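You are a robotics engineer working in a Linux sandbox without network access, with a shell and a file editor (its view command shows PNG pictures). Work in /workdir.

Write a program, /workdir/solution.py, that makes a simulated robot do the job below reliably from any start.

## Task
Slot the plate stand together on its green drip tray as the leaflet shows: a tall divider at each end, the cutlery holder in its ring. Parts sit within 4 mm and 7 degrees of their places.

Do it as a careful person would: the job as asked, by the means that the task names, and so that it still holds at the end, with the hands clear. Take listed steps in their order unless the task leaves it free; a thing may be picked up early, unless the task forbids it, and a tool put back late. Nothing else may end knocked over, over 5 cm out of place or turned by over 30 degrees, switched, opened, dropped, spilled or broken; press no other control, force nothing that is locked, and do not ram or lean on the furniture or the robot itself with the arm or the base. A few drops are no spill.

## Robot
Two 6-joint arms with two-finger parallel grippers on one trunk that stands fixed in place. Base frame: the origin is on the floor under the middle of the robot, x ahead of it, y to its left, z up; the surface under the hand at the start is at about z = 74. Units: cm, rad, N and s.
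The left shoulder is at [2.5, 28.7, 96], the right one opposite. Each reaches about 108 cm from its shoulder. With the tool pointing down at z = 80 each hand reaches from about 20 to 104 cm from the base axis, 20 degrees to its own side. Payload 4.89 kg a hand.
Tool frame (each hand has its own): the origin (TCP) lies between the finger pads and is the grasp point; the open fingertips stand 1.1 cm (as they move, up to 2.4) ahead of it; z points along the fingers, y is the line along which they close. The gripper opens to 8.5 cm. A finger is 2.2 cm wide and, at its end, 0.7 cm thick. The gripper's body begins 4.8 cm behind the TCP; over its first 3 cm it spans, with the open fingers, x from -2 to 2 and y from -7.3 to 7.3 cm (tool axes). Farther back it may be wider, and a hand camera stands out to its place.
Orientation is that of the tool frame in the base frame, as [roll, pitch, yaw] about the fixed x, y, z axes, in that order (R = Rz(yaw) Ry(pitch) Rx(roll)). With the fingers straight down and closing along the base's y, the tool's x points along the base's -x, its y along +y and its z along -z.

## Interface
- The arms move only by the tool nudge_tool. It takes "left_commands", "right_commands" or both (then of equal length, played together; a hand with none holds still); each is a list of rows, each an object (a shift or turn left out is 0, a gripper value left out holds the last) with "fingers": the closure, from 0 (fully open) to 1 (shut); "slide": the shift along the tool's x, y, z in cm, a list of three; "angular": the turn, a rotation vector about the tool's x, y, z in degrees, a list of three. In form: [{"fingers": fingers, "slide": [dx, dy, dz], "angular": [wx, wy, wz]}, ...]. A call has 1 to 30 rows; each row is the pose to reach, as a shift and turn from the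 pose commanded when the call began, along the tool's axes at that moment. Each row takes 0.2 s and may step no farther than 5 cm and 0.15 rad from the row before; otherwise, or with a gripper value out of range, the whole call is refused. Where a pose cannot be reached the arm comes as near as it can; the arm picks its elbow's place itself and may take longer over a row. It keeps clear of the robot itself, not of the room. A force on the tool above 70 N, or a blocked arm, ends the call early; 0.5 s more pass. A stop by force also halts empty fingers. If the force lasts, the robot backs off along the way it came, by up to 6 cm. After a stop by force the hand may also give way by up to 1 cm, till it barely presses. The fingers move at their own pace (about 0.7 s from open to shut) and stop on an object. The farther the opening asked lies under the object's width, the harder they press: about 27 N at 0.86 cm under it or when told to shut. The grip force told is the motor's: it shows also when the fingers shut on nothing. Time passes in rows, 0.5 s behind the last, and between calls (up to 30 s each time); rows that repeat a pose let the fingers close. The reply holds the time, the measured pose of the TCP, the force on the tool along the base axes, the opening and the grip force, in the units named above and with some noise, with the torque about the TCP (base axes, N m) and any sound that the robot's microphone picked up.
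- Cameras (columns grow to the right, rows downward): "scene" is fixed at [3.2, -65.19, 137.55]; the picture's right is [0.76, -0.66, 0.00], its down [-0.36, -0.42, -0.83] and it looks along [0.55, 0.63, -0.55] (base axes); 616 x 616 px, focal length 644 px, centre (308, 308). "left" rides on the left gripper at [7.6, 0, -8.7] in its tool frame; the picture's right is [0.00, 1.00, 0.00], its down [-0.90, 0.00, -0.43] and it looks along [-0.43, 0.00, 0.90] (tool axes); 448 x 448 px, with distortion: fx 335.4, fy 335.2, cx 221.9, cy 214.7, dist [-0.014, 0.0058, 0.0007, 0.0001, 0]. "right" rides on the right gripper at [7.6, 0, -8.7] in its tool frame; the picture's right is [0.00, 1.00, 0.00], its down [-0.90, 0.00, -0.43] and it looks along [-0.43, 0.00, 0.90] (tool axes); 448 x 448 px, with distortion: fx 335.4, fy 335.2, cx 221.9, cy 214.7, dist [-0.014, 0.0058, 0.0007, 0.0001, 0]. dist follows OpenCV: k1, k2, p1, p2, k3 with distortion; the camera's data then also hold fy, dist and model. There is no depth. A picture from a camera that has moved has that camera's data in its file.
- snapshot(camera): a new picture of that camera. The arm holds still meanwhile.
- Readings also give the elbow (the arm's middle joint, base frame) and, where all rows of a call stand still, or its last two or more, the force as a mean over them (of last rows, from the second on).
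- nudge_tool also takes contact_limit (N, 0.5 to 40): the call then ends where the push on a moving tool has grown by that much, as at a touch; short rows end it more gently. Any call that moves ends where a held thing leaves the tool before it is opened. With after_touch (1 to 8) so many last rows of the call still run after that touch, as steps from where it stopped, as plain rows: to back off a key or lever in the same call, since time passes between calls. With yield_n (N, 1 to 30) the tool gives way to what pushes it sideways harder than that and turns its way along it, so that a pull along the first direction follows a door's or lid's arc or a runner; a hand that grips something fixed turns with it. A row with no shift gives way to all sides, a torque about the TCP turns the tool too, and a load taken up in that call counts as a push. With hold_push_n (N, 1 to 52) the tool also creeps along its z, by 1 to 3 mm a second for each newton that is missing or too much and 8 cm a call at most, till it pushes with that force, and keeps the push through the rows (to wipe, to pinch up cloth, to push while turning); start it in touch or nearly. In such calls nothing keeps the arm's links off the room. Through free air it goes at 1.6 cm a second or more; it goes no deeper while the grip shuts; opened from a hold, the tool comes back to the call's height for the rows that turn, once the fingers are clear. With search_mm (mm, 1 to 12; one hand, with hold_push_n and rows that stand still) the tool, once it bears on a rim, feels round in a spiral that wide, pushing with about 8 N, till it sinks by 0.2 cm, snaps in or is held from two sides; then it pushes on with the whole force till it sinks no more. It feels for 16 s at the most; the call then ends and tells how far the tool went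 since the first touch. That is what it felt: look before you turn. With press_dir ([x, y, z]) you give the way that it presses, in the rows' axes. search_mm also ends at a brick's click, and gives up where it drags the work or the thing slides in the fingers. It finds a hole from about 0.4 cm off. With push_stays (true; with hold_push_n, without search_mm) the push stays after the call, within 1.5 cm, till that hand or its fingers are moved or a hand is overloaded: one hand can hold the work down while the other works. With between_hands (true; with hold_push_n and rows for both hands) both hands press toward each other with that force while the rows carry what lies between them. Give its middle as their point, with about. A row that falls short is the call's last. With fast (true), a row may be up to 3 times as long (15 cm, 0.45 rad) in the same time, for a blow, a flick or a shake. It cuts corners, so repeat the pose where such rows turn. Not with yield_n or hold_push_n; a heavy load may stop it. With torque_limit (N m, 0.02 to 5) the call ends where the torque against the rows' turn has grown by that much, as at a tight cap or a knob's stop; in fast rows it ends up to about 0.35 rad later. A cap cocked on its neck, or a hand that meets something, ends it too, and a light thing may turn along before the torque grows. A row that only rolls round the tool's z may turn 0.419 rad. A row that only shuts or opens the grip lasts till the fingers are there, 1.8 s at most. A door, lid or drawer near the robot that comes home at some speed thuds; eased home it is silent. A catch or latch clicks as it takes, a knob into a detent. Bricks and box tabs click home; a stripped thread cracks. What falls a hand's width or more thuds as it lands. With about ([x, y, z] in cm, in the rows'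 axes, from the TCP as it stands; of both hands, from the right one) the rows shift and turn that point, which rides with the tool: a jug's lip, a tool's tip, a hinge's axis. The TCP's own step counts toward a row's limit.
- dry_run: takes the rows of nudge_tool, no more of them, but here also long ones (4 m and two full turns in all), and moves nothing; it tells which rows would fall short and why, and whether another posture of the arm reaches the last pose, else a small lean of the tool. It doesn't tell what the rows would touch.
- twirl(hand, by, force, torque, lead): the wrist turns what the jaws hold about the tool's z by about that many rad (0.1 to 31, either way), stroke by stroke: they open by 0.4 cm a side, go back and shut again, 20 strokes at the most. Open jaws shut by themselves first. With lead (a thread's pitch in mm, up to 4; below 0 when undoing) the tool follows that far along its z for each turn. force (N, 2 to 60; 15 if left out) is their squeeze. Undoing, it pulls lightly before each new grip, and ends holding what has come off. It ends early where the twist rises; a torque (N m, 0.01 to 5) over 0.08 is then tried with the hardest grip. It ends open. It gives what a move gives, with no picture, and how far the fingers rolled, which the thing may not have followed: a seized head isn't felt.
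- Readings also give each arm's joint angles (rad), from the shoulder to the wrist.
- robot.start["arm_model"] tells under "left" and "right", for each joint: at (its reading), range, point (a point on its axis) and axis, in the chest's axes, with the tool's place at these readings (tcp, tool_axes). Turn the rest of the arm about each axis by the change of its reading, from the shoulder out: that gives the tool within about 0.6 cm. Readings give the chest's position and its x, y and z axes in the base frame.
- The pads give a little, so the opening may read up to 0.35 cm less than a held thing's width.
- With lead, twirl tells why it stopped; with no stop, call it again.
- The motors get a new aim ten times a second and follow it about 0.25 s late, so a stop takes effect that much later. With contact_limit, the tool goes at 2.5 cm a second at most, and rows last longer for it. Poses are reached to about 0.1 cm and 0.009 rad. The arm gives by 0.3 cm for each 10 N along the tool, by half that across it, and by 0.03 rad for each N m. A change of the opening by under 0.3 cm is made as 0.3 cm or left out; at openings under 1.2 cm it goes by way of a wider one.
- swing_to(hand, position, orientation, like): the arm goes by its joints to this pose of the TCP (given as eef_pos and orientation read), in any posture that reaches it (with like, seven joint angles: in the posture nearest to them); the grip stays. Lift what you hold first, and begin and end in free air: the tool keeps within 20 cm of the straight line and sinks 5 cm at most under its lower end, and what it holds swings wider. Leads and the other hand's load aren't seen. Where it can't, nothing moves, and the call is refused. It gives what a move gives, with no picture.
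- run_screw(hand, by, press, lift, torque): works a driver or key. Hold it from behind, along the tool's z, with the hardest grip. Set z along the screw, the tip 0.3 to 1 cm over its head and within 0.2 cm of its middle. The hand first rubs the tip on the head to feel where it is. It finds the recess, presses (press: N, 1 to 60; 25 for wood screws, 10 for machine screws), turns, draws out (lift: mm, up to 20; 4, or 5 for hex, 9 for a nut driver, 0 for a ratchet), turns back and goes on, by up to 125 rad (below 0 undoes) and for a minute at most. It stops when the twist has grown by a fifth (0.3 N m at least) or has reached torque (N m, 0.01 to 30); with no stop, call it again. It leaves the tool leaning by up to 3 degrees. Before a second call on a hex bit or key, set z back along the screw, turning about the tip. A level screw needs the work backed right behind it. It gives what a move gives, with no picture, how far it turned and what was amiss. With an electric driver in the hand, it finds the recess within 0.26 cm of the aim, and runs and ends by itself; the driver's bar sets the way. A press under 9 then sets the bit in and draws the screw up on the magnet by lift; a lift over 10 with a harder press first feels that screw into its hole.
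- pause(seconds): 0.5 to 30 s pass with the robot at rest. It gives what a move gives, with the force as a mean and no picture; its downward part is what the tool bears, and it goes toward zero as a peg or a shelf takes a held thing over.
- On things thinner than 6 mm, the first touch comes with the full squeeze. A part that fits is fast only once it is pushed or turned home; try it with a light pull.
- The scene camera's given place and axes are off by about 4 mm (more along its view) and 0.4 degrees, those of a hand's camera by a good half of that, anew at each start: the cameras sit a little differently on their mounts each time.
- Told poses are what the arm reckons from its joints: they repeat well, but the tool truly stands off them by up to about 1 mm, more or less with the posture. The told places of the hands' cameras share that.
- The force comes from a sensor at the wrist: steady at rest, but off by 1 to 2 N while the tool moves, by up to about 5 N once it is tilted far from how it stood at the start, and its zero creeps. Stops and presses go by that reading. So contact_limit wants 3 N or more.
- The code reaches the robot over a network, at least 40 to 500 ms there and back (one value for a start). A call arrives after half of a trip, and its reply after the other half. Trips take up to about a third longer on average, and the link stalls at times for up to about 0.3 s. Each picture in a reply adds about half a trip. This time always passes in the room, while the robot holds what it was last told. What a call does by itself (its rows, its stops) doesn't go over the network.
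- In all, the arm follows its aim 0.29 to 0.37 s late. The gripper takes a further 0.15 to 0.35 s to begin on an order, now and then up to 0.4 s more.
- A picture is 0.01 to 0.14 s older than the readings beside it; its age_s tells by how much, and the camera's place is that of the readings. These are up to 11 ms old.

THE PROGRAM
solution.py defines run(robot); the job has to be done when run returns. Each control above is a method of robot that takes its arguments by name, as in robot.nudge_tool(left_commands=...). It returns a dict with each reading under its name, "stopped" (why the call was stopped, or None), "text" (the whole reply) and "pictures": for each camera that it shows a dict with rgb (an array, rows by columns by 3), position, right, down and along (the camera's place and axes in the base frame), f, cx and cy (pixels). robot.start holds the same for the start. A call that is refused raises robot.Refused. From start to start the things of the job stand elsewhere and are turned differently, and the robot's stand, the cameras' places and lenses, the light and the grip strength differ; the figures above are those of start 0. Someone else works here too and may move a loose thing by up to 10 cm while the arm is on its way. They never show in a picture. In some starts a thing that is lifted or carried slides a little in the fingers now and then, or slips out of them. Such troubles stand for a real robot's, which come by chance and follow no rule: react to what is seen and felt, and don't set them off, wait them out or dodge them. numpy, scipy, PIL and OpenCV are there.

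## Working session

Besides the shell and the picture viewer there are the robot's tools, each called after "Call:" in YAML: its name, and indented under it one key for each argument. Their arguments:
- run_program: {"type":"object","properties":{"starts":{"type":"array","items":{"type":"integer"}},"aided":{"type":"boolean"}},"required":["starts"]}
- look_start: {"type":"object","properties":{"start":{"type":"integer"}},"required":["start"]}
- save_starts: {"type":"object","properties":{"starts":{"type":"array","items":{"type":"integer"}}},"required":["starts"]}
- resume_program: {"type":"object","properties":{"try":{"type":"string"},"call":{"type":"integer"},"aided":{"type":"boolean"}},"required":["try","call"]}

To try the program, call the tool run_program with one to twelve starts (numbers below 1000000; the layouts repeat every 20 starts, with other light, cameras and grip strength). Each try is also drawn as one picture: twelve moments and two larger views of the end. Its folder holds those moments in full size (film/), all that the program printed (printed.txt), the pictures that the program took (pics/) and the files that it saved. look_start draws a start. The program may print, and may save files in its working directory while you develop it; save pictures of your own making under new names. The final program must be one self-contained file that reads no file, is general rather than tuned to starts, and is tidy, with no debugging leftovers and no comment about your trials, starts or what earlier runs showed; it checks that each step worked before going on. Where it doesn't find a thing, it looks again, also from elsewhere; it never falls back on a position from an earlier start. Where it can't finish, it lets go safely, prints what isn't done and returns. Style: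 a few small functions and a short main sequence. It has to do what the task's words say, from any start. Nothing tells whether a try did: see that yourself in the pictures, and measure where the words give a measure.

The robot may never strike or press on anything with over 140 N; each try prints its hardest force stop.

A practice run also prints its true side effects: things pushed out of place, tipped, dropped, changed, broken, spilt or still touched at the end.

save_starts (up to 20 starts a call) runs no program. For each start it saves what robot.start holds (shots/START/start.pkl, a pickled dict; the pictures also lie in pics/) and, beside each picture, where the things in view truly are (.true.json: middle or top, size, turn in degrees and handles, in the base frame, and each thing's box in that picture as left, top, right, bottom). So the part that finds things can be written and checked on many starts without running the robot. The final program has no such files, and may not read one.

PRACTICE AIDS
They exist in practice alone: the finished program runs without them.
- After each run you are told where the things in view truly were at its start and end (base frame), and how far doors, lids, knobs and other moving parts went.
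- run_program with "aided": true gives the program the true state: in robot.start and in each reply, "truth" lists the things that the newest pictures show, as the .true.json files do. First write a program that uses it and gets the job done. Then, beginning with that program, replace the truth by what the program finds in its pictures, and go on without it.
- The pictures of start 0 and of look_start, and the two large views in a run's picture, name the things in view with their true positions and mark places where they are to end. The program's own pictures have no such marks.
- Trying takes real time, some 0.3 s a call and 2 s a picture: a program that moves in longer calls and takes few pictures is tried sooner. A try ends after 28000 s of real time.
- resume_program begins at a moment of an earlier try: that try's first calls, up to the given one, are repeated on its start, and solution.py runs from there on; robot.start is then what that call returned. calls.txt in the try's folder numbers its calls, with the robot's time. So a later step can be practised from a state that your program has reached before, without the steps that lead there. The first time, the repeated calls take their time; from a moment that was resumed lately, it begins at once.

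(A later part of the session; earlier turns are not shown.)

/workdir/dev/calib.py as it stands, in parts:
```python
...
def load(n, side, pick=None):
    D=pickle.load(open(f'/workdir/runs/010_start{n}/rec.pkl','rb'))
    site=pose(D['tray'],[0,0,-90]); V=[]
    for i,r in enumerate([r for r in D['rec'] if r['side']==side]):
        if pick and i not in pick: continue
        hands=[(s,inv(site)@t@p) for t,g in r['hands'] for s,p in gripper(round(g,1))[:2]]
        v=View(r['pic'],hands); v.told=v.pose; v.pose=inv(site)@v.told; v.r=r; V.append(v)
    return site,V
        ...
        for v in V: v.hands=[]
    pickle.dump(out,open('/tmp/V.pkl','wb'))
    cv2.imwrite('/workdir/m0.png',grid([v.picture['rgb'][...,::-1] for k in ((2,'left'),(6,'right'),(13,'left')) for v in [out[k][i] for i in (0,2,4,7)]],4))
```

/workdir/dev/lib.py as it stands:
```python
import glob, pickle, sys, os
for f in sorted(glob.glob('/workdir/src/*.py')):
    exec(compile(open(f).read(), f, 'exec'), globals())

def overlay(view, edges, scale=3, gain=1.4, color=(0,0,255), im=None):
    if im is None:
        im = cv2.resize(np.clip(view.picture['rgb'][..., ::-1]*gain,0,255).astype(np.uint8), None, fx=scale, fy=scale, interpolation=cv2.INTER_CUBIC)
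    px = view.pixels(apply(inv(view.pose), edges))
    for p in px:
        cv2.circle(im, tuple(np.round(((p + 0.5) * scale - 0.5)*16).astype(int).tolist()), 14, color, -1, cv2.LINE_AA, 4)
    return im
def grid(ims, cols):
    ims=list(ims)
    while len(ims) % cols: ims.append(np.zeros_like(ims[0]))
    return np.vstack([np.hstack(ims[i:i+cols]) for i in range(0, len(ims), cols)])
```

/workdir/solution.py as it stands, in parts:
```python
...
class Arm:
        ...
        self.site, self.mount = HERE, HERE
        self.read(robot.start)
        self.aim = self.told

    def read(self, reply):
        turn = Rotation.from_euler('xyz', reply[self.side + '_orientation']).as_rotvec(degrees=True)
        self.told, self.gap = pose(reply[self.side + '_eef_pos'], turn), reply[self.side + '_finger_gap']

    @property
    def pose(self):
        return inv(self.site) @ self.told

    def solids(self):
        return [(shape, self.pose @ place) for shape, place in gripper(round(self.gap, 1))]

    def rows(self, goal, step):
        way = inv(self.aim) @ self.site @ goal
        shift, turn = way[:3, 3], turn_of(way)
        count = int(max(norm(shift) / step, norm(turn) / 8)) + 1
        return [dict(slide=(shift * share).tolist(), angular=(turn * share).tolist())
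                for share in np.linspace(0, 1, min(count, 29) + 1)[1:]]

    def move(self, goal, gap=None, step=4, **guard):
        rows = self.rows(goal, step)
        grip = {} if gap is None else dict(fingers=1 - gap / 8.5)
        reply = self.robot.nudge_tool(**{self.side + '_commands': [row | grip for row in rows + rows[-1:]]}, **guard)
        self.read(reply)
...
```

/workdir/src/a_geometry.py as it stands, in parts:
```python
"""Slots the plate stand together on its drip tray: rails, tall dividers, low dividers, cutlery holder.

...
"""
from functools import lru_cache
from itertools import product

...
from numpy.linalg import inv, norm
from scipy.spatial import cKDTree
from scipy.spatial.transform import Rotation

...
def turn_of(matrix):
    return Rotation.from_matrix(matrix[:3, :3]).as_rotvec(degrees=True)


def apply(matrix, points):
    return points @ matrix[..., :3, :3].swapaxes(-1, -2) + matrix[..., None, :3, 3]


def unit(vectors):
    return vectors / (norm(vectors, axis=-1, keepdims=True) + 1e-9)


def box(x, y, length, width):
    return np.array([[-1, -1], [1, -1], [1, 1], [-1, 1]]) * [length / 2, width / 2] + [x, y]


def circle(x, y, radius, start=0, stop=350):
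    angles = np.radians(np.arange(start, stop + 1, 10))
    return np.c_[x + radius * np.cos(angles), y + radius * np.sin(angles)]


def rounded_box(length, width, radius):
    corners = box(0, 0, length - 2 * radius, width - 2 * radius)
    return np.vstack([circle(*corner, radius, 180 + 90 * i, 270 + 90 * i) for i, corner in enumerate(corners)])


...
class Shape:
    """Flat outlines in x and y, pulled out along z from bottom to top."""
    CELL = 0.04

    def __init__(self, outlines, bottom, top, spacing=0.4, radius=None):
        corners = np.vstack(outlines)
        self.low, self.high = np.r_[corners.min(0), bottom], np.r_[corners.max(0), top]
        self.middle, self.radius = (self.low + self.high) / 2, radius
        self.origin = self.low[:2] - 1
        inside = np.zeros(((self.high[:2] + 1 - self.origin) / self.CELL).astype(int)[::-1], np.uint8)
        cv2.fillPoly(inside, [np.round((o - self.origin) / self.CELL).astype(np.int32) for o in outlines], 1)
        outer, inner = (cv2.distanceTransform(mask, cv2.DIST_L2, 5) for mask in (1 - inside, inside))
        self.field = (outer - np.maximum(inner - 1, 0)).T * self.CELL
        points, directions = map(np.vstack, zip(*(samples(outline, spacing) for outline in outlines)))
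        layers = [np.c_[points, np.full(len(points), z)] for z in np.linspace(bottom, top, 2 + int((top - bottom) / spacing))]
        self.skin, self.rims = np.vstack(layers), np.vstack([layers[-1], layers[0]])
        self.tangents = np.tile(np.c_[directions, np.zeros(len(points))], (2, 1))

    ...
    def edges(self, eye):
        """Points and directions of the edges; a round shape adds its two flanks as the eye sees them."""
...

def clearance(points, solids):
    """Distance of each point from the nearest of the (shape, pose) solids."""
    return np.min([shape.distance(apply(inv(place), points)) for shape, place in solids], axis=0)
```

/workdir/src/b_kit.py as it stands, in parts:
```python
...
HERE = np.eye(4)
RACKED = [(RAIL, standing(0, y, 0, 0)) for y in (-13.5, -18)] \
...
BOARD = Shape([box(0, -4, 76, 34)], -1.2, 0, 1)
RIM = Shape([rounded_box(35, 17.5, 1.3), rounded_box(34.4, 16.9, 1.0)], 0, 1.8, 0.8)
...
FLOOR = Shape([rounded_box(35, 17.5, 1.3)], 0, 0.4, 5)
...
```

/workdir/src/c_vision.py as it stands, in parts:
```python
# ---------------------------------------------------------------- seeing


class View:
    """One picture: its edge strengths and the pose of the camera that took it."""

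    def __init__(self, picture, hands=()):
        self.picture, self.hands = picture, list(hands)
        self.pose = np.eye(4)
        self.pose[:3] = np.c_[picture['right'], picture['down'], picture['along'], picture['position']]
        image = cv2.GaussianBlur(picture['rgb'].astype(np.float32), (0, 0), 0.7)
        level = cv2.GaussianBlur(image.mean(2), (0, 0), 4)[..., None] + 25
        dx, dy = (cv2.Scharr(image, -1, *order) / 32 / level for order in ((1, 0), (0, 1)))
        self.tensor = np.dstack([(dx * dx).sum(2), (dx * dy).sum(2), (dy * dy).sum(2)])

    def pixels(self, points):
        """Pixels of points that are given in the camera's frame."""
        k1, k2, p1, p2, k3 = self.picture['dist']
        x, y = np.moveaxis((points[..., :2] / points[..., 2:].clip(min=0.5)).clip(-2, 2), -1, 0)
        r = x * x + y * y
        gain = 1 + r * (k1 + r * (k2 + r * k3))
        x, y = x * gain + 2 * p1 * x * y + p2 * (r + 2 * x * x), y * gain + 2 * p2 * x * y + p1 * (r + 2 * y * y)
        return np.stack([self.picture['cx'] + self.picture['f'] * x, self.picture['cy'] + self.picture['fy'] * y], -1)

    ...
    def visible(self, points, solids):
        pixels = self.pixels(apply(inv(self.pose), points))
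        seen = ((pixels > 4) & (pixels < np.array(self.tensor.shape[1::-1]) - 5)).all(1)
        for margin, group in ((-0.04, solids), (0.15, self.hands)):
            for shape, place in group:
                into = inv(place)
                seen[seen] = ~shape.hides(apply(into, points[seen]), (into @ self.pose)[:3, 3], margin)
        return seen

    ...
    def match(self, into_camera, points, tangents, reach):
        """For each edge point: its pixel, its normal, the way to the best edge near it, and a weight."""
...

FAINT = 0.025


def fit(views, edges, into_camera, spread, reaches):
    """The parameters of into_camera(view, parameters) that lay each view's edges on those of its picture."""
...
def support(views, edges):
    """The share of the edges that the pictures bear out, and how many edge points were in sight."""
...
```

```bash
cd /workdir; cat > /tmp/a.py <<'EOF'
import sys,time; sys.path.insert(0,'dev')
from calib import *
V=pickle.load(open('/tmp/V.pkl','rb'))
np.set_printoptions(precision=2,suppress=True,linewidth=200)
ground=[(BOARD,HERE),(FLOOR,HERE)]
def tune(name, make, x0, steps, others):
    def sc(x):
        m=make(*x); return support(V,[v.edges(m,others) for v in V])[0]
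    x=np.array(x0,float); steps=np.array(steps,float); best=sc(x); b0=best
    for it in range(4):
        for i in list(range(len(x)))*2:
            c=[x+np.eye(len(x))[i]*steps[i]*k for k in (-2,-1,1,2)]
            s=[sc(y) for y in c]
            if max(s)>best: best,x=max(s),c[np.argmax(s)]
        steps/=2
    print(name,x,round(b0,3),round(best,3),flush=True)
    return make(*x)
o=ground+RACKED+[(RIM,HERE)]
M=[]
M+=tune('trayside',lambda x,y,l,w,h:[(Shape([box(a,b,l,w) for a,b in product((-x,x),(-y,y))],0,h,.3),HERE)],[14,9.2,3,.8,1],[.15,.1,.15,.1,.15],o)
M+=tune('trayend',lambda x,l,w,h:[(Shape([box(a,0,w,l) for a in (-x,x)],0,h,.3),HERE)],[18,3,.8,1],[.1,.15,.1,.15],o)
M+=tune('railblk',lambda x,s,l,w,h:[(Shape([box(a,y+b,l,w) for a,b,y in product((-x,x),(-s,s),(-13.5,-18))],0,h,.3),HERE)],[9,.85,2,.5,1],[.1,.1,.15,.1,.15],o)
M+=tune('lowblk',lambda s,l,w,h:[(Shape([box(x+b,-2,w,l) for b,x in product((-s,s),range(-21,-37,-3))],0,h,.3),HERE)],[.75,2,.5,2],[.1,.15,.1,.3],o)
M+=tune('tallblk',lambda s,l,w,h:[(Shape([box(x+b,2,w,l) for b,x in product((-s,s),(22.5,27))],0,h,.3),HERE)],[.75,2,.5,2.5],[.1,.15,.1,.3],o)
W=[V[i] for i in (0,5,10,11,12,27)]
cv2.imwrite('m0.png',grid([overlay(v,v.edges(M,o)[0],2,1.7)[:620] for v in W],2))
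EOF
time python /tmp/a.py
```

```text
trayside [14.    9.32  2.91  0.75  0.92] 0.526 0.717
trayend [18.08  2.85  0.68  0.92] 0.538 0.65
railblk [9.03 0.8  1.96 0.5  1.38] 0.525 0.651
lowblk [0.68 1.91 0.44 2.56] 0.396 0.575
tallblk [0.69 1.91 0.41 2.65] 0.499 0.673
real	0m43.905s
user	0m39.861s
sys	0m0.164s
```

View /workdir/m0.png

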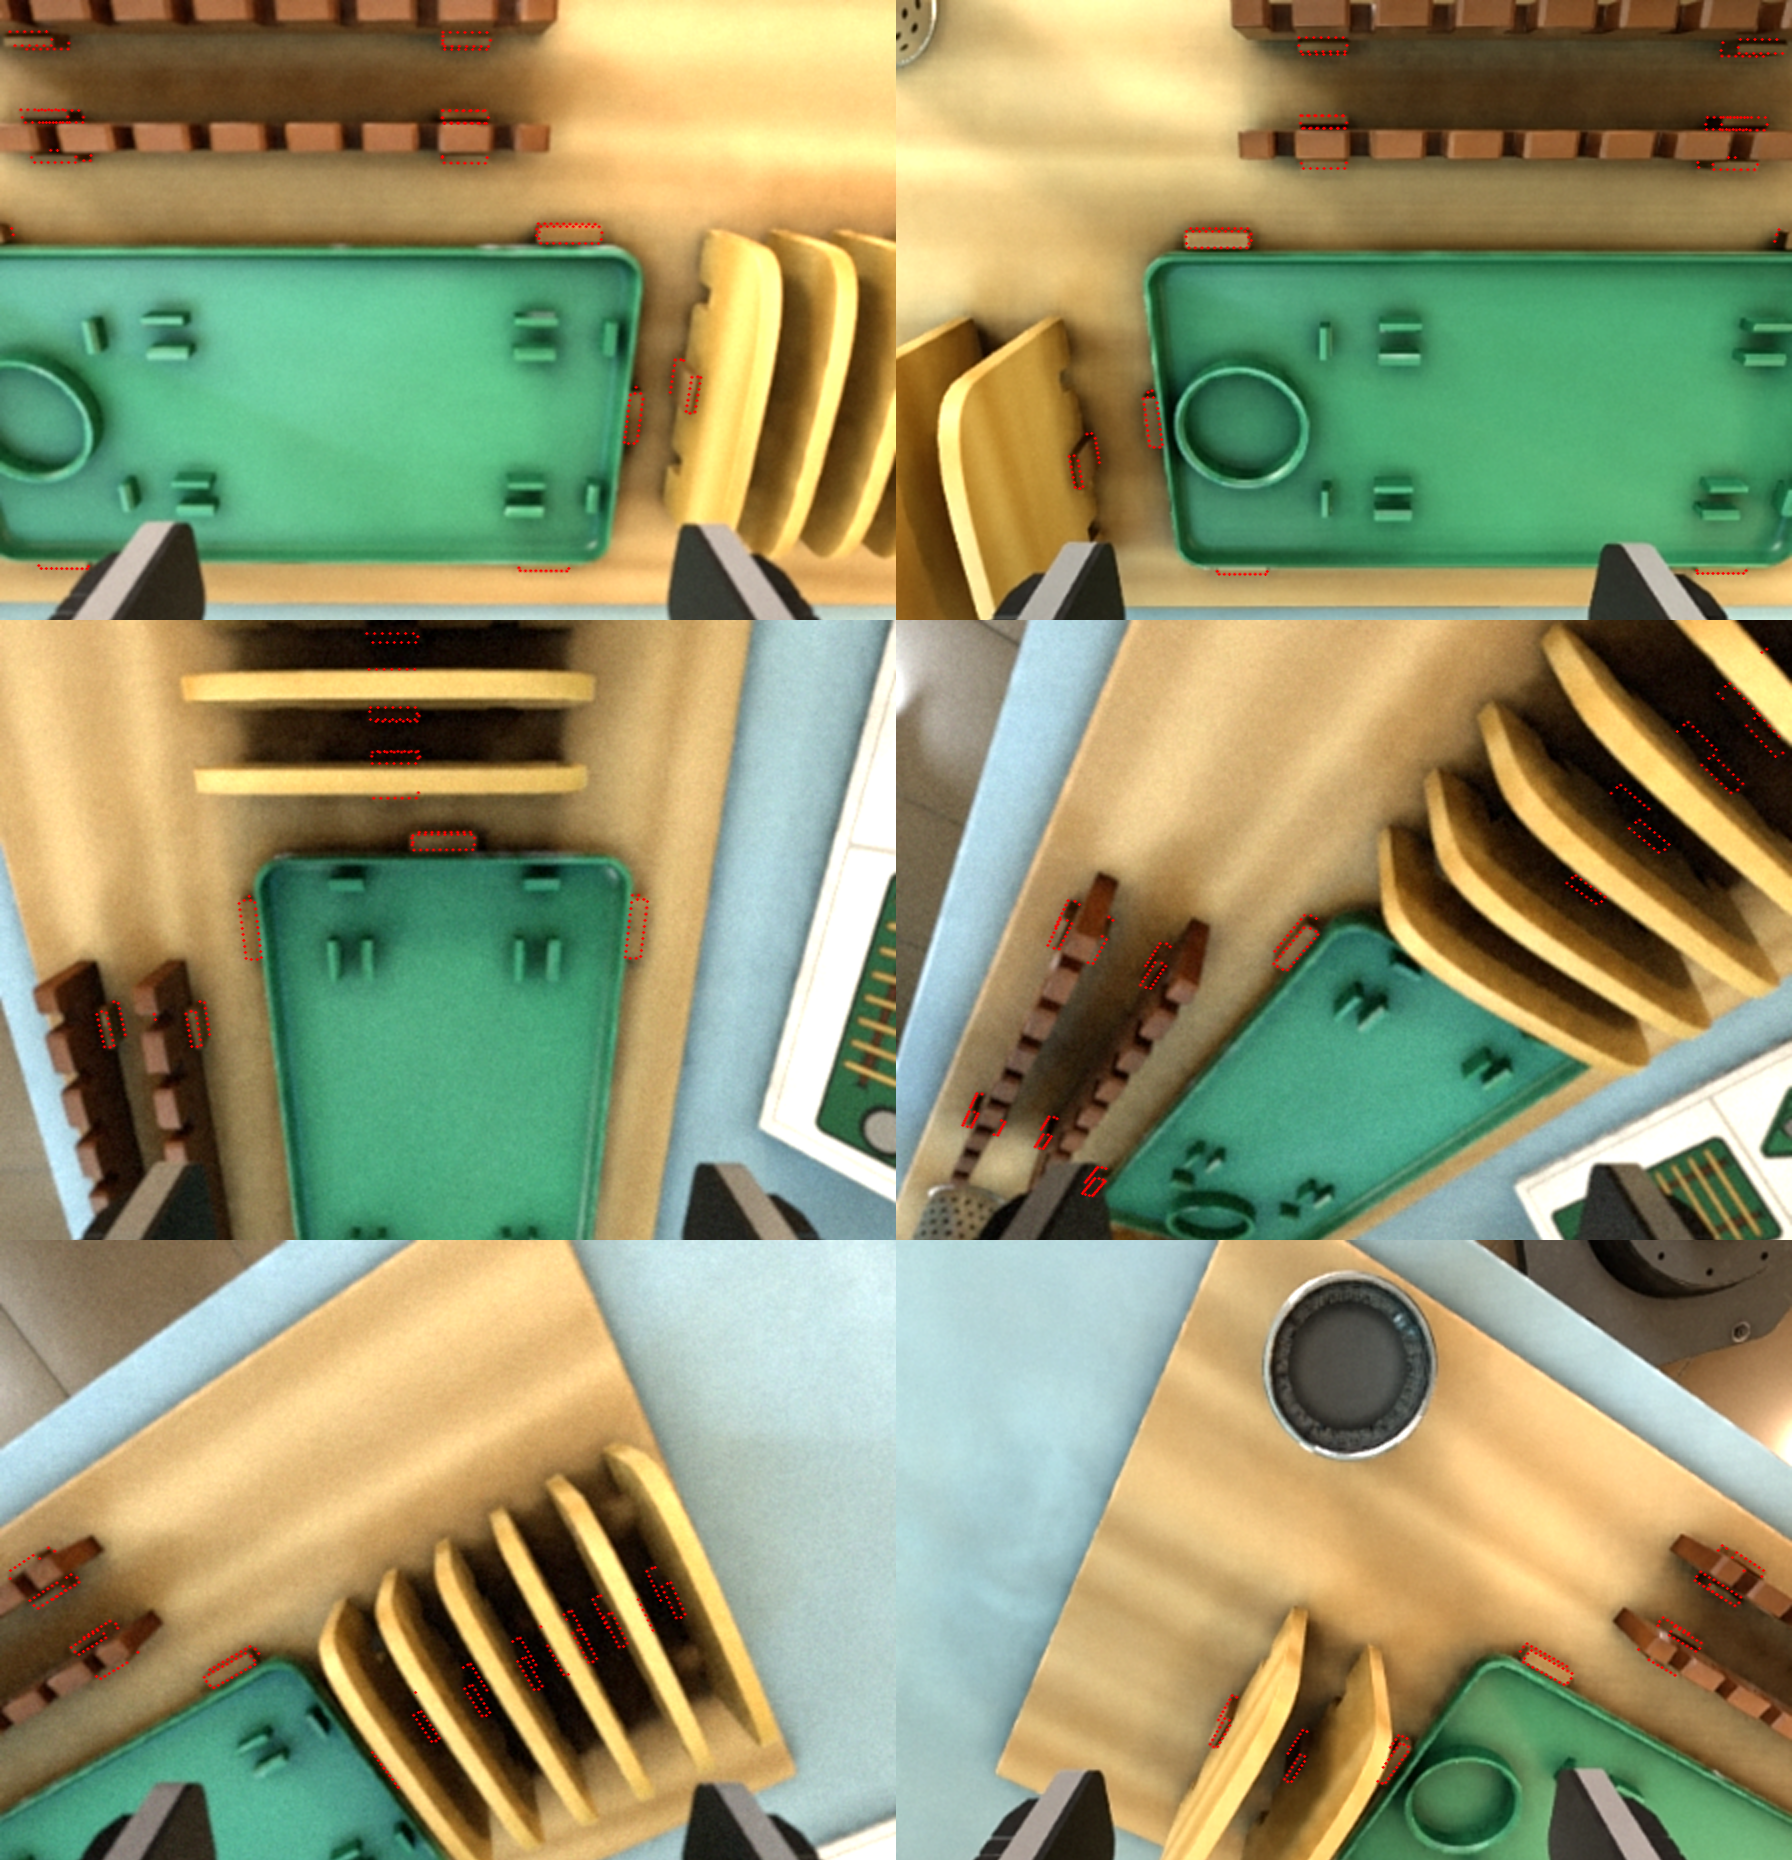

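```bash
cd /workdir; python - <<'EOF'
s=open('src/a_geometry.py').read()
s=s.replace("""    \"\"\"Flat outlines in x and y, pulled out along z from bottom to top.\"\"\"
    CELL = 0.04
""","""    \"\"\"Flat outlines in x and y, pulled out along z from bottom to top.\"\"\"
""").replace("self.CELL","self.cell").replace("self.origin = self.low[:2] - 1\n","self.cell, self.origin = spacing / 10, self.low[:2] - 2 * spacing\n").replace("self.high[:2] + 1 - self.origin","self.high[:2] + 2 * spacing - self.origin")
s=s[:s.index("def clearance")]+'''def clearance(points, solids, enough=3.0):
    """How far each point is from the nearest of the (shape, pose) solids, counted up to enough."""
    room = np.full(points.shape[:-1], enough)
    for shape, place in solids:
        local = (points - place[:3, 3]) @ place[:3, :3]
        near = (np.abs(local - shape.middle) < shape.high - shape.middle + enough).all(-1)
        if near.any():
            room[near] = np.minimum(room[near], shape.distance(local[near]))
    return room


'''
s=s.replace('''def apply(matrix''','''def apart(first, second):
    """The distance and the angle between two poses."""
    way = inv(first) @ second
    return norm(way[:3, 3]), norm(turn_of(way))


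def raised(matrix, height):
    return pose([0, 0, height]) @ matrix


def apply(matrix''').replace("from functools import lru_cache\n","from collections import namedtuple\nfrom functools import lru_cache\n").replace("from scipy.spatial import cKDTree\n","from scipy import ndimage\n")
open('src/a_geometry.py','w').write(s)
EOF
cat > src/b_kit.py <<'EOF'
# ---------------------------------------------------------------- the kit and the hands

HERE = np.eye(4)
BOARD_HEIGHT = 75.2


def divider(height):
    angles = np.radians(np.arange(0, 91, 5))
    shoulder = np.c_[7.5 * np.cos(angles) ** 0.58, height - 3.5 + 3.5 * np.sin(angles) ** 0.62]
    half = np.vstack([[[3.95, 0], [3.95, 1.8], [5.05, 1.8], [5.05, 0], [7.5, 0]], shoulder[:-1]])
    return Shape([np.vstack([half, [[0, height]], half[::-1] * [-1, 1]])], -0.4, 0.4)


def rail():
    slot = np.array([[0.65, 4.4], [0.45, 4.2], [0.45, 2.6], [-0.45, 2.6], [-0.45, 4.2], [-0.65, 4.4]])
    slots = [slot + [x, 0] for x in np.arange(10.5, -11, -3)]
    return Shape([np.vstack([[[-12.3, 4.4], [-12.3, 0], [12.3, 0], [12.3, 4.4]], *slots])], -0.5, 0.5)


def standing(x, y, z, heading):
    return pose([x, y, z], [0, 0, heading]) @ pose(turn=[90, 0, 0])


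def both(value):
    return -value, value


RAIL, TALL, LOW = rail(), divider(11.5), divider(7.5)
HOLDER = Shape([circle(0, 0, 2.9)], 0, 9.5, radius=2.9)
NAMES = {RAIL: 'rail', TALL: 'tall divider', LOW: 'low divider', HOLDER: 'cutlery holder'}
SEAT_DEPTH = {RAIL: 1.3, TALL: 3.6, LOW: 3.6, HOLDER: 1.4}

# The places of the parts in the finished stand, in the leaflet's order, and in the board's racks.
SEATS = [(RAIL, standing(-3.6, y, 0.4, 0)) for y in (4.5, -4.5)] \
    + [(TALL, standing(x, 0, 1.2, 90)) for x in (-14.1, 6.9)] \
    + [(LOW, standing(x, 0, 1.2, 90)) for x in np.arange(3.9, -12, -3)] \
    + [(HOLDER, pose([13.3, 0, 0.4]))]
RACKS = [(RAIL, standing(0, y, 0, 0)) for y in (-13.5, -18)] \
    + [(TALL, standing(x, 2, 0, 90)) for x in (22.5, 27)] \
    + [(LOW, standing(x, -2, 0, 90)) for x in range(-21, -37, -3)]

BOARD = Shape([box(0, -4, 76, 34)], -1.2, 0, 1)
RIM = Shape([rounded_box(34.9, 17.4, 1.35), rounded_box(34.5, 17, 1.15)], 0, 1.6, 0.6)
RING = Shape([circle(13.3, 0, 3.43), circle(13.3, 0, 3)], 0, 1.8)
GUIDES = Shape([box(x - 3.6, y + side, 2, 0.35) for x, y, side in product(both(9), both(4.5), both(0.88))]
               + [box(x - 3.6, y, 0.35, 1.6) for x, y in product(both(12.6), both(4.5))], 0, 1.7)
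BLOCKS = [Shape([box(x, y, 3, 0.8) for x, y in product(both(14), both(9.3))]
                + [box(x, 0, 0.8, 3) for x in both(18.05)], 0, 1),
          Shape([box(x, place[1, 3] + side, 2, 0.5) for (_, place), x, side in product(RACKS[:2], both(9), both(0.8))], 0, 1.4),
          Shape([box(place[0, 3] + side, place[1, 3], 0.45, 2) for (_, place), side in product(RACKS[2:], both(0.68))], 0, 2.6)]
FLOOR, TABLE = Shape([rounded_box(34.5, 17, 1.15)], 0, 0.4, 2), Shape([box(0, 0, 200, 120)], -20, -1.2, 10)
LANDMARKS = [(shape, HERE) for shape in (BOARD, RIM, RING, GUIDES)]
FIXTURES = [(shape, HERE) for shape in (*BLOCKS, FLOOR, TABLE)]
LEAFLET_SPACE = (Shape([np.array([[15, -2], [60, -2], [60, 28], [23, 28]])], -55, 8, 2), standing(0, 0, 0, 90))

CAMERA = pose([7.6, 0, -8.7], [0, -25.5, 0]) @ pose(turn=[0, 0, 90])
WRIST = [(Shape([circle(0, 0, 3.9)], -20, -7.8, 1.5), HERE), (Shape([circle(0, 0, 6)], -30, -20, 2), HERE),
         (Shape([box(0, 0, 3, 3)], -3, 0, 1), CAMERA)]
WIDE_OPEN = 8.5


def fingertip(gap):
    """How far the fingertips stand ahead of the tool's origin."""
    return np.sqrt(5.7 ** 2 - (gap / 2 - 0.67) ** 2) - 3.3


@lru_cache(None)
def gripper(gap):
    """The solids of a hand in its tool frame: fingers, their links, palm, wrist and camera."""
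    side, tip = gap / 2, fingertip(gap)
    finger = np.array([[0, 0], [0.7, 0], [0.7, -0.6], [1.35, -0.6], [1.35, -3.8], [1.75, -4.15], [3, -4.5],
                       [3, -5.2], [0.2, -5.2], [0.2, -3.8], [0, -3.8]]) + [side, tip]
    links = np.array([[0.6 + 0.3 * side, -4.8], finger[8], [side + 3.4, tip - 5.2], [6 + 0.3 * side, -6.2 + 0.4 * side],
                      [6.2 + 0.2 * side, -7 - 0.5 * side], [3.9, -9.2]])
    across = standing(0, 0, 0, 90)
    return [(Shape([finger, finger * [-1, 1]], -1.1, 1.1), across),
            (Shape([np.vstack([links, links[::-1] * [-1, 1]])], -1.9, 1.9, 0.7), across), *WRIST]


@lru_cache(None)
def hand_points(gap):
    """Points on a hand's surface, and the room that each needs around it."""
    pieces = [apply(place, shape.skin) for shape, place in gripper(gap)]
    return np.vstack(pieces), np.repeat([0.14, 0.4, 1, 1.5, 1], [len(piece) for piece in pieces])


EOF
python - <<'EOF'
s=open('/workdir/src/c_vision.py').read()
s=s.replace("""FAINT = 0.025


""","").replace("""# ---------------------------------------------------------------- seeing

""","""# ---------------------------------------------------------------- seeing

FAINT = 0.025  # the contrast of an edge that is half believed
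ANYHOW = [1, 1, 1, 10, 10, 10]  # how far a guessed pose may be off, in shift and turn
SLID = [1, 1, 0.02, 0.1, 0.1, 3]
IN_HAND = [0.5, 0.03, 1, 0.3, 10, 0.3]
Sighting = namedtuple('Sighting', 'evidence share pose')

""")
s=s.replace('''    def __init__(self, picture, hands=()):
        self.picture, self.hands = picture, list(hands)
        self.pose = np.eye(4)
        self.pose[:3] = np.c_[picture['right'], picture['down'], picture['along'], picture['position']]
''','''    def __init__(self, picture, arm, hands):
        self.picture, self.arm, self.hands = picture, arm, hands
        self.told = np.vstack([np.c_[picture['right'], picture['down'], picture['along'], picture['position']], HERE[3]])
''').replace('''    def pixels(self, points):''','''    @property
    def pose(self):
        return inv(self.arm.site) @ self.told @ self.arm.mount

    def rays(self, pixels):
        """The directions, in the camera's frame, that show at the pixels."""
        lens = [[self.picture['f'], 0, self.picture['cx']], [0, self.picture['fy'], self.picture['cy']], [0, 0, 1]]
        flat = cv2.undistortPoints(pixels[:, None].astype(float), np.array(lens), np.array(self.picture['dist']))
        return np.c_[flat[:, 0], np.ones(len(pixels))]

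    def pixels(self, points):''').replace('''        pixels = self.pixels(apply(inv(self.pose), points))
        seen =''','''        camera = self.pose
        pixels = self.pixels(apply(inv(camera), points))
        seen =''').replace("(into @ self.pose)[:3, 3], margin)","(into @ camera)[:3, 3], margin)")
s+='''def refine(shape, guess, views, others, spread, frame=None):
    """Fits a part to the views, starting from a guess that may be off by the spread, along the frame's axes."""
    frame = pose(apply(guess, shape.middle[None])[0]) if frame is None else frame
    for reaches in ((5, 5, 4, 3, 3), (2, 2, 1.5, 1, 1)):
        edges = [view.edges([(shape, guess)], others) for view in views]
        def motion(values):
            return frame @ pose(values[:3], values[3:]) @ inv(frame)
        guess = motion(fit(views, edges, lambda view, values: inv(view.pose) @ motion(values), spread, reaches)) @ guess
    share, count = support(views, [view.edges([(shape, guess)], others) for view in views])
    return Sighting(count * (share - 0.3), share, guess)


def best_of(sightings):
    """The pose that the pictures bear out best, or None if they bear out none."""
    best = max(sightings, key=lambda sighting: sighting.evidence, default=None)
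    return best.pose if best and best.share > 0.5 and best.evidence > 8 else None


def calibrate(arm, views, parts):
    """Fits the tray's place and the camera's seat on the hand to an arm's views; tells if they agree."""
    for reaches in ((9, 9, 7, 7, 5, 5), (4, 4, 4, 3, 3, 3), (2, 2, 2, 1.5, 1, 1, 1)):
        def corrected(values):
            return arm.site @ pose(values[:3], values[3:6]), arm.mount @ pose(values[6:9], values[9:])
        def into_camera(view, values):
            site, mount = corrected(values)
            return inv(view.told @ mount) @ site
        edges = [view.edges(LANDMARKS + parts, FIXTURES) for view in views]
        spread = [1, 1, 0.1, 0.01, 0.01, 2, 0.2, 0.2, 0.5, 0.1, 0.1, 0.1]
        arm.site, arm.mount = corrected(fit(views, edges, into_camera, spread, reaches))
    return support(views, [view.edges(LANDMARKS, FIXTURES + parts) for view in views])[0] > 0.45


def green_tray(view):
    """The tray's pose in the base frame, from its colour; None if the view doesn't show all of it."""
    red, green, blue = np.moveaxis(cv2.GaussianBlur(view.picture['rgb'].astype(float), (0, 0), 1.5), -1, 0)
    labels, count = ndimage.label((green > 1.35 * red + 4) & (green > 1.08 * blue + 3))
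    for label in 1 + np.flatnonzero(np.bincount(labels.ravel())[1:] > 2000):
        rays = view.rays(np.argwhere(labels == label)[:, ::-1]) @ view.told[:3, :3].T
        spots = view.told[:3, 3] + rays * ((BOARD_HEIGHT + 1.4 - view.told[2, 3]) / rays[:, 2:])
        middle, size, heading = cv2.minAreaRect(spots[:, :2].astype(np.float32))
        if abs(max(size) - 35) < 2 and abs(min(size) - 17.5) < 2:
            site = pose([*middle, BOARD_HEIGHT], [0, 0, heading + 90 * (size[0] < size[1])])
            ring, tangents = RING.edges(None)
            def ring_shows(site):
                return view.match(inv(view.told) @ site, ring, tangents, 4)[3].mean()
            return max(site, site @ pose(turn=[0, 0, 180]), key=ring_shows)


def stray_edges(view, solids):
    """The edges in a view that no known solid explains: their pixels, and the planes in which they lie."""
    xx, xy, yy = np.moveaxis(view.tensor, -1, 0)
    angle, contrast = np.arctan2(2 * xy, xx - yy) / 2, np.hypot(2 * xy, xx - yy) ** 0.5
    pixels = np.argwhere(contrast > FAINT)[:, ::-1]
    normals = np.c_[np.cos(angle[contrast > FAINT]), np.sin(angle[contrast > FAINT])]
    around = (pixels[:, None] + normals[:, None] * [[-1], [0], [1]]).astype(np.float32)
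    crest = np.vstack([cv2.remap(contrast, chunk, None, cv2.INTER_LINEAR) for chunk in np.array_split(around, 8)])
    known = np.zeros(contrast.shape, np.uint8)
    points, tangents = view.edges(solids[:-2], solids[-2:])
    dashes = view.pixels(apply(inv(view.pose), points[:, None] + tangents[:, None] * [[-0.35], [0.35]]))
    cv2.polylines(known, np.round(dashes).astype(np.int32), False, 1, 2)
    keep = (crest.argmax(1) == 1) & (known[pixels[:, 1], pixels[:, 0]] == 0)
    pixels, normals = pixels[keep], normals[keep]
    rays, beside = (view.rays(p) @ view.pose[:3, :3].T for p in (pixels, pixels + normals @ [[0, 1], [-1, 0]]))
    free = view.visible(view.pose[:3, 3] + 25 * rays, [])
    return pixels[free], rays[free], unit(np.cross(rays, beside))[free]


def edge_cloud(views, solids):
    """Points and directions in space on which the stray edges of several views agree."""
    strays = [stray_edges(view, solids) for view in views]
    maps = []
    for view, (pixels, _, planes) in zip(views, strays):
        index = np.full(view.tensor.shape[1::-1], -1)
        index[tuple(pixels.T)] = np.arange(len(pixels))
        distance, nearest = ndimage.distance_transform_edt(index < 0, return_indices=True)
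        maps.append(planes[index[tuple(nearest)]] * np.exp(-(distance / 1.8) ** 2)[..., None])
    cloud = []
    for view, (_, rays, _) in zip(views, strays):
        eye, rays = view.pose[:3, 3], rays[rays[:, 2] < -0.3][::2, None]
        points = eye + rays * (np.arange(-1.2, 17, 0.12)[:, None] - eye[2]) / rays[..., 2:]
        planes = []
        for other, planes_at in zip(views, maps):
            pixels = np.round(other.pixels(apply(inv(other.pose), points))).astype(int)
            planes.append(planes_at[tuple(np.moveaxis(pixels.clip(0, np.array(planes_at.shape[:2]) - 1), -1, 0))])
        planes = np.stack(planes, 2)
        votes = np.square(planes).sum((2, 3))
        likely = votes > 2.4
        spread, axes = np.linalg.eigh(planes[likely].swapaxes(1, 2) @ planes[likely])
        score, directions = np.zeros(votes.shape), np.zeros(points.shape)
        score[likely], directions[likely] = votes[likely] - 60 * spread[:, 0], axes[..., 0]
        best = np.arange(len(score)), score.argmax(1)
        cloud.append(np.c_[points[best], directions[best]][score[best] > 2.4])
    cloud = np.vstack(cloud)
    cloud = cloud[(clearance(cloud[:, :3], solids) > 0.3) & (np.abs(cloud[:, :2]) < [60, 35]).all(1)]
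    return cloud[:, :3], cloud[:, 3:]


def proposals(shape, points, directions, count=12):
    """Poses that lay much of the part's outline on the cloud, each drawn from a pair of its points."""
    if len(points) < 20:
        return []
    corner, cell = np.array([-62, -37, -3]), 0.25
    near = np.zeros((496, 296, 88), np.float32)
    near[tuple(((points - corner) / cell).astype(int).T)] = 1
    near = ndimage.gaussian_filter(ndimage.maximum_filter(near, 2), 1).clip(max=0.3)
    first, second = np.random.default_rng(0).integers(len(points), size=(2, 30000))
    span = points[second] - points[first]
    normal = np.cross(directions[first], span)
    good = (norm(normal, axis=1) > 2.5) & (norm(span, axis=1) < 14) & (np.abs((unit(normal) * directions[second]).sum(1)) < 0.15)
    def frames(origins, along, normals):
        matrices = np.tile(HERE, (len(origins), 1, 1))
        matrices[:, :3] = np.stack([along, np.cross(normals, along), normals, origins], -1)
        return matrices
    pairs = frames(points[first], directions[first], unit(normal))[good][:1500]
    up = np.tile([0, 0, 1], (len(shape.rims), 1))
    anchors = np.vstack([frames(shape.rims, sign * shape.tangents, up) for sign in both(1)])
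    anchors = anchors[::len(up) // 2] if shape.radius else anchors
    partners = apply(anchors[None], apply(inv(pairs), points[second][good][:1500, None])[:, None])[:, :, 0]
    pair, anchor = np.nonzero(np.abs(shape.distance(partners * [1, 1, 0] + [0, 0, shape.middle[2]]) + 0.1) < 0.15) \\
        if not shape.radius else np.nonzero(np.abs(norm(partners[..., :2], axis=-1) - shape.radius) < 0.3)
    poses = pairs[pair] @ inv(anchors)[anchor]
    def worth(batch):
        cells = ((apply(batch, shape.rims[::2]) - corner) / cell).astype(int).clip(0, np.array(near.shape) - 1)
        return near[tuple(np.moveaxis(cells, -1, 0))].sum(1)
    poses = poses[np.argsort(-np.concatenate([worth(batch) for batch in np.array_split(poses, 20)]))]
    chosen = []
    for place in poses[:2000]:
        if len(chosen) < count and all(not alike(shape, place, other, 1, 12) for other in chosen):
            chosen.append(place)
    return chosen


@lru_cache(None)
def symmetries(shape):
    turns = [[0, 0, angle] for angle in range(0, 360, 15)] if shape.radius else [[0, 0, 0], [0, 180, 0]]
    return np.array([pose(turn=turn) for turn in turns])


def alike(shape, first, second, distance, angle):
    """Whether two poses of a part agree within a distance and an angle."""
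    way = inv(first) @ second
    cosine = way[2, 2] if shape.radius else (np.trace(way @ symmetries(shape), axis1=1, axis2=2).max() - 2) / 2
    return norm(apply(way, shape.middle[None]) - shape.middle) < distance and cosine > np.cos(np.radians(angle))


def mouth_up(place, views, others):
    """The holder's pose with its open end where the views show the holes of its inner wall."""
    def grain(height):
        disc = apply(place, np.c_[np.vstack([circle(0, 0, r) for r in (0.6, 1.2, 1.8)]), np.full(108, height)])
        values = [view.tensor[tuple(view.pixels(apply(inv(view.pose), disc[view.visible(disc, [*others, (HOLDER, place)])]))
                                    .astype(int).T[::-1])] for view in views]
        values = np.vstack(values)
        return np.mean(values[:, 0] + values[:, 2] > FAINT ** 2) if len(values) > 50 else 0.25
    return place if grain(9.6) > grain(-0.1) else place @ pose([0, 0, 9.5], [180, 0, 0])


def detect(shape, guesses, views, others):
    """The pose in which a part rests among the other solids, from the guesses and the views' stray edges."""
    sightings = [refine(shape, guess, views, others, ANYHOW)
                 for guess in [*guesses, *proposals(shape, *edge_cloud(views, others))]]
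    place = best_of(s for s in sightings if -0.35 < clearance(apply(s.pose, shape.skin), others).min() < 0.4)
    return mouth_up(place, views, others) if shape is HOLDER and place is not None else place


'''
open('/workdir/src/c_vision.py','w').write(s)
EOF
cat > src/d_arm.py <<'EOF'
# ---------------------------------------------------------------- moving


class Trouble(Exception):
    """A step didn't work out; it may on another try."""


class Part:
    """A loose part: where it was last known, whether that is in doubt, and the arm and grasp that hold it."""

    def __init__(self, shape, place, doubtful=False):
        self.shape, self.pose, self.doubtful, self.arm, self.grasp = shape, place, doubtful, None, None


class Arm:
    """One arm, steered in the tray's frame."""

    def __init__(self, robot, side):
        self.robot, self.side, self.sign = robot, side, 1 if side == 'left' else -1
        self.shoulder = np.add(robot.start['chest position'], robot.start['arm_model'][side]['point'][0])
        self.site, self.mount, self.load, self.other = pose([0, 0, BOARD_HEIGHT]), HERE, None, None
        self.read(robot.start)
        self.aim = self.told

    def read(self, reply):
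        turn = Rotation.from_euler('xyz', reply[self.side + '_orientation']).as_rotvec(degrees=True)
        self.told, self.gap = pose(reply[self.side + '_eef_pos'], turn), reply[self.side + '_finger_gap']
        if self.load:
            self.load.pose = self.pose @ inv(self.load.grasp.pose)

    @property
    def pose(self):
        return inv(self.site) @ self.told

    def solids(self, at=None):
        at = self.pose if at is None else at
        return [(shape, at @ place) for shape, place in gripper(round(min(self.gap, WIDE_OPEN), 1))]

    def look(self):
        picture = self.robot.snapshot(camera=self.side)['pictures'][self.side]
        return View(picture, self, self.solids()[:2] + self.other.solids())

    def rows(self, goal, step):
        way = inv(self.aim) @ self.site @ goal
        shift, turn = way[:3, 3], turn_of(way)
        count = int(max(norm(shift) / step, norm(turn) / 8)) + 1
        return [dict(slide=(shift * share).tolist(), angular=(turn * share).tolist())
                for share in np.linspace(0, 1, min(count, 29) + 1)[1:]]

    def send(self, rows, **guard):
        """Plays the rows, and raises Trouble if either hand has lost its load."""
        reply = self.robot.nudge_tool(**{self.side + '_commands': rows}, **guard)
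        for arm in (self, self.other):
            arm.read(reply)
        if reply['stopped']:
            self.aim = self.told
        for arm in (self, self.other):
            if arm.load and abs(arm.gap - arm.load.grasp.width) > 0.45:
                part, self.aim = arm.unload(), self.told
                raise Trouble(f'the {NAMES[part.shape]} slipped out of the {arm.side} hand')
        return not reply['stopped']

    def unload(self):
        part, self.load = self.load, None
        part.arm, part.doubtful = None, True
        return part

    def grip(self, gap):
        return self.send([dict(fingers=1 - gap / WIDE_OPEN)])

    def move(self, goal, gap=None, step=4, **guard):
        """Goes straight to the goal; tells whether the hand got there."""
        rows = [row if gap is None else row | dict(fingers=1 - gap / WIDE_OPEN) for row in self.rows(goal, step)]
        freely = self.send(rows + rows[-1:], **guard)
        distance, angle = apart(goal, self.pose)
        self.aim = self.site @ goal if freely and distance < 0.08 and angle < 0.6 else self.told
        return freely and distance < 0.5 and angle < 3

    def go(self, goal, **how):
        if not self.move(goal, **how):
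            raise Trouble(f'the {self.side} hand was held up on its way')

    def settle(self, goal):
        if apart(goal, self.pose)[0] > 0.06:
            self.go(goal)

    def reaches(self, goals):
        reply = self.robot.dry_run(**{self.side + '_commands': [self.rows(goal, 400)[-1] for goal in goals]})
        return not any('fall short' in key for key in reply)

    def strain(self, tools):
        """How awkward the tool poses are for this arm: stretched, tilted or twisted; infinite if hopeless."""
        tools = self.site @ tools
        ahead = tools[..., :3, 2]
        wrist = tools[..., :3, 3] - 24 * ahead - self.shoulder
        stretch, tilt = norm(wrist, axis=-1), np.arccos(-ahead[..., 2].clip(-1, 1))
        heading = np.arctan2(-tools[..., 1, 0] - tools[..., 0, 1], tools[..., 1, 1] - tools[..., 0, 0])
        twist = np.abs((heading - np.arctan2(wrist[..., 1], wrist[..., 0]) + np.pi) % (2 * np.pi) - np.pi)
        cost = 0.01 * stretch + 0.3 * np.maximum(stretch - 86, 0) + tilt * (0.6 + 0.6 * tilt) + 0.1 * twist ** 2
        return np.where((stretch < 90) & (tilt < 1.7) & (twist < 2.7), cost, np.inf)


EOF
cat > src/e_plan.py <<'EOF'
# ---------------------------------------------------------------- choosing grasps and ways

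Grasp = namedtuple('Grasp', 'pose width opening cost')  # the pose is the tool's, in the part's frame

# Where a plate that lies flat can be pinched by its edges: x, y, direction of closing, width, opening.
PINCHES = {RAIL: [(x, 2.2, 90, 4.4, 5.6) for x in (-9, -6, -3, 3, 6, 9)],
           LOW: [(x, 3.73, 90, 7.45, 8.5) for x in both(2.5)],
           TALL: []}
BY_NOTCH = [(x, 0.45, 0, 2.45, 2.85) for x in both(6.275)] + [(0, 0.45, 0, 7.9, 8.3)]


def face_grasps(shape):
    width, tip = 2 * shape.high[2], fingertip(1)
    pad = np.array([[x, 0, tip - z] for x in (-0.8, 0, 0.8) for z in np.arange(0.2, 3.75, 0.37)])
    spots = list(product(1.5 * np.arange(-7, 8), np.arange(shape.high[1] - 1.6, 0.6, -0.5), [0]))
    for lean in (0, *both(8), *both(16), *both(25), *both(35), *both(48), *range(60, 301, 20)):
        tools = np.tile(standing(0, 0, 0, lean) @ pose([0, 0, -tip]), (len(spots), 1, 1))
        tools[:, :3, 3] += spots
        cover = (shape.distance(apply(tools, pad)) < 0).mean(1)
        shallow = shape.distance(apply(tools, np.array([[0, 0, tip - 4.8]])))[:, 0] > 0
        for tool, share in zip(tools[shallow & (cover > 0.35)], cover[shallow & (cover > 0.35)]):
            lever = apply(tool, pad).mean(0) - shape.middle
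            yield Grasp(tool, width, width + 0.9, 3 * (1 - share) + 0.35 * abs(lever[0]) + 0.1 * norm(lever))


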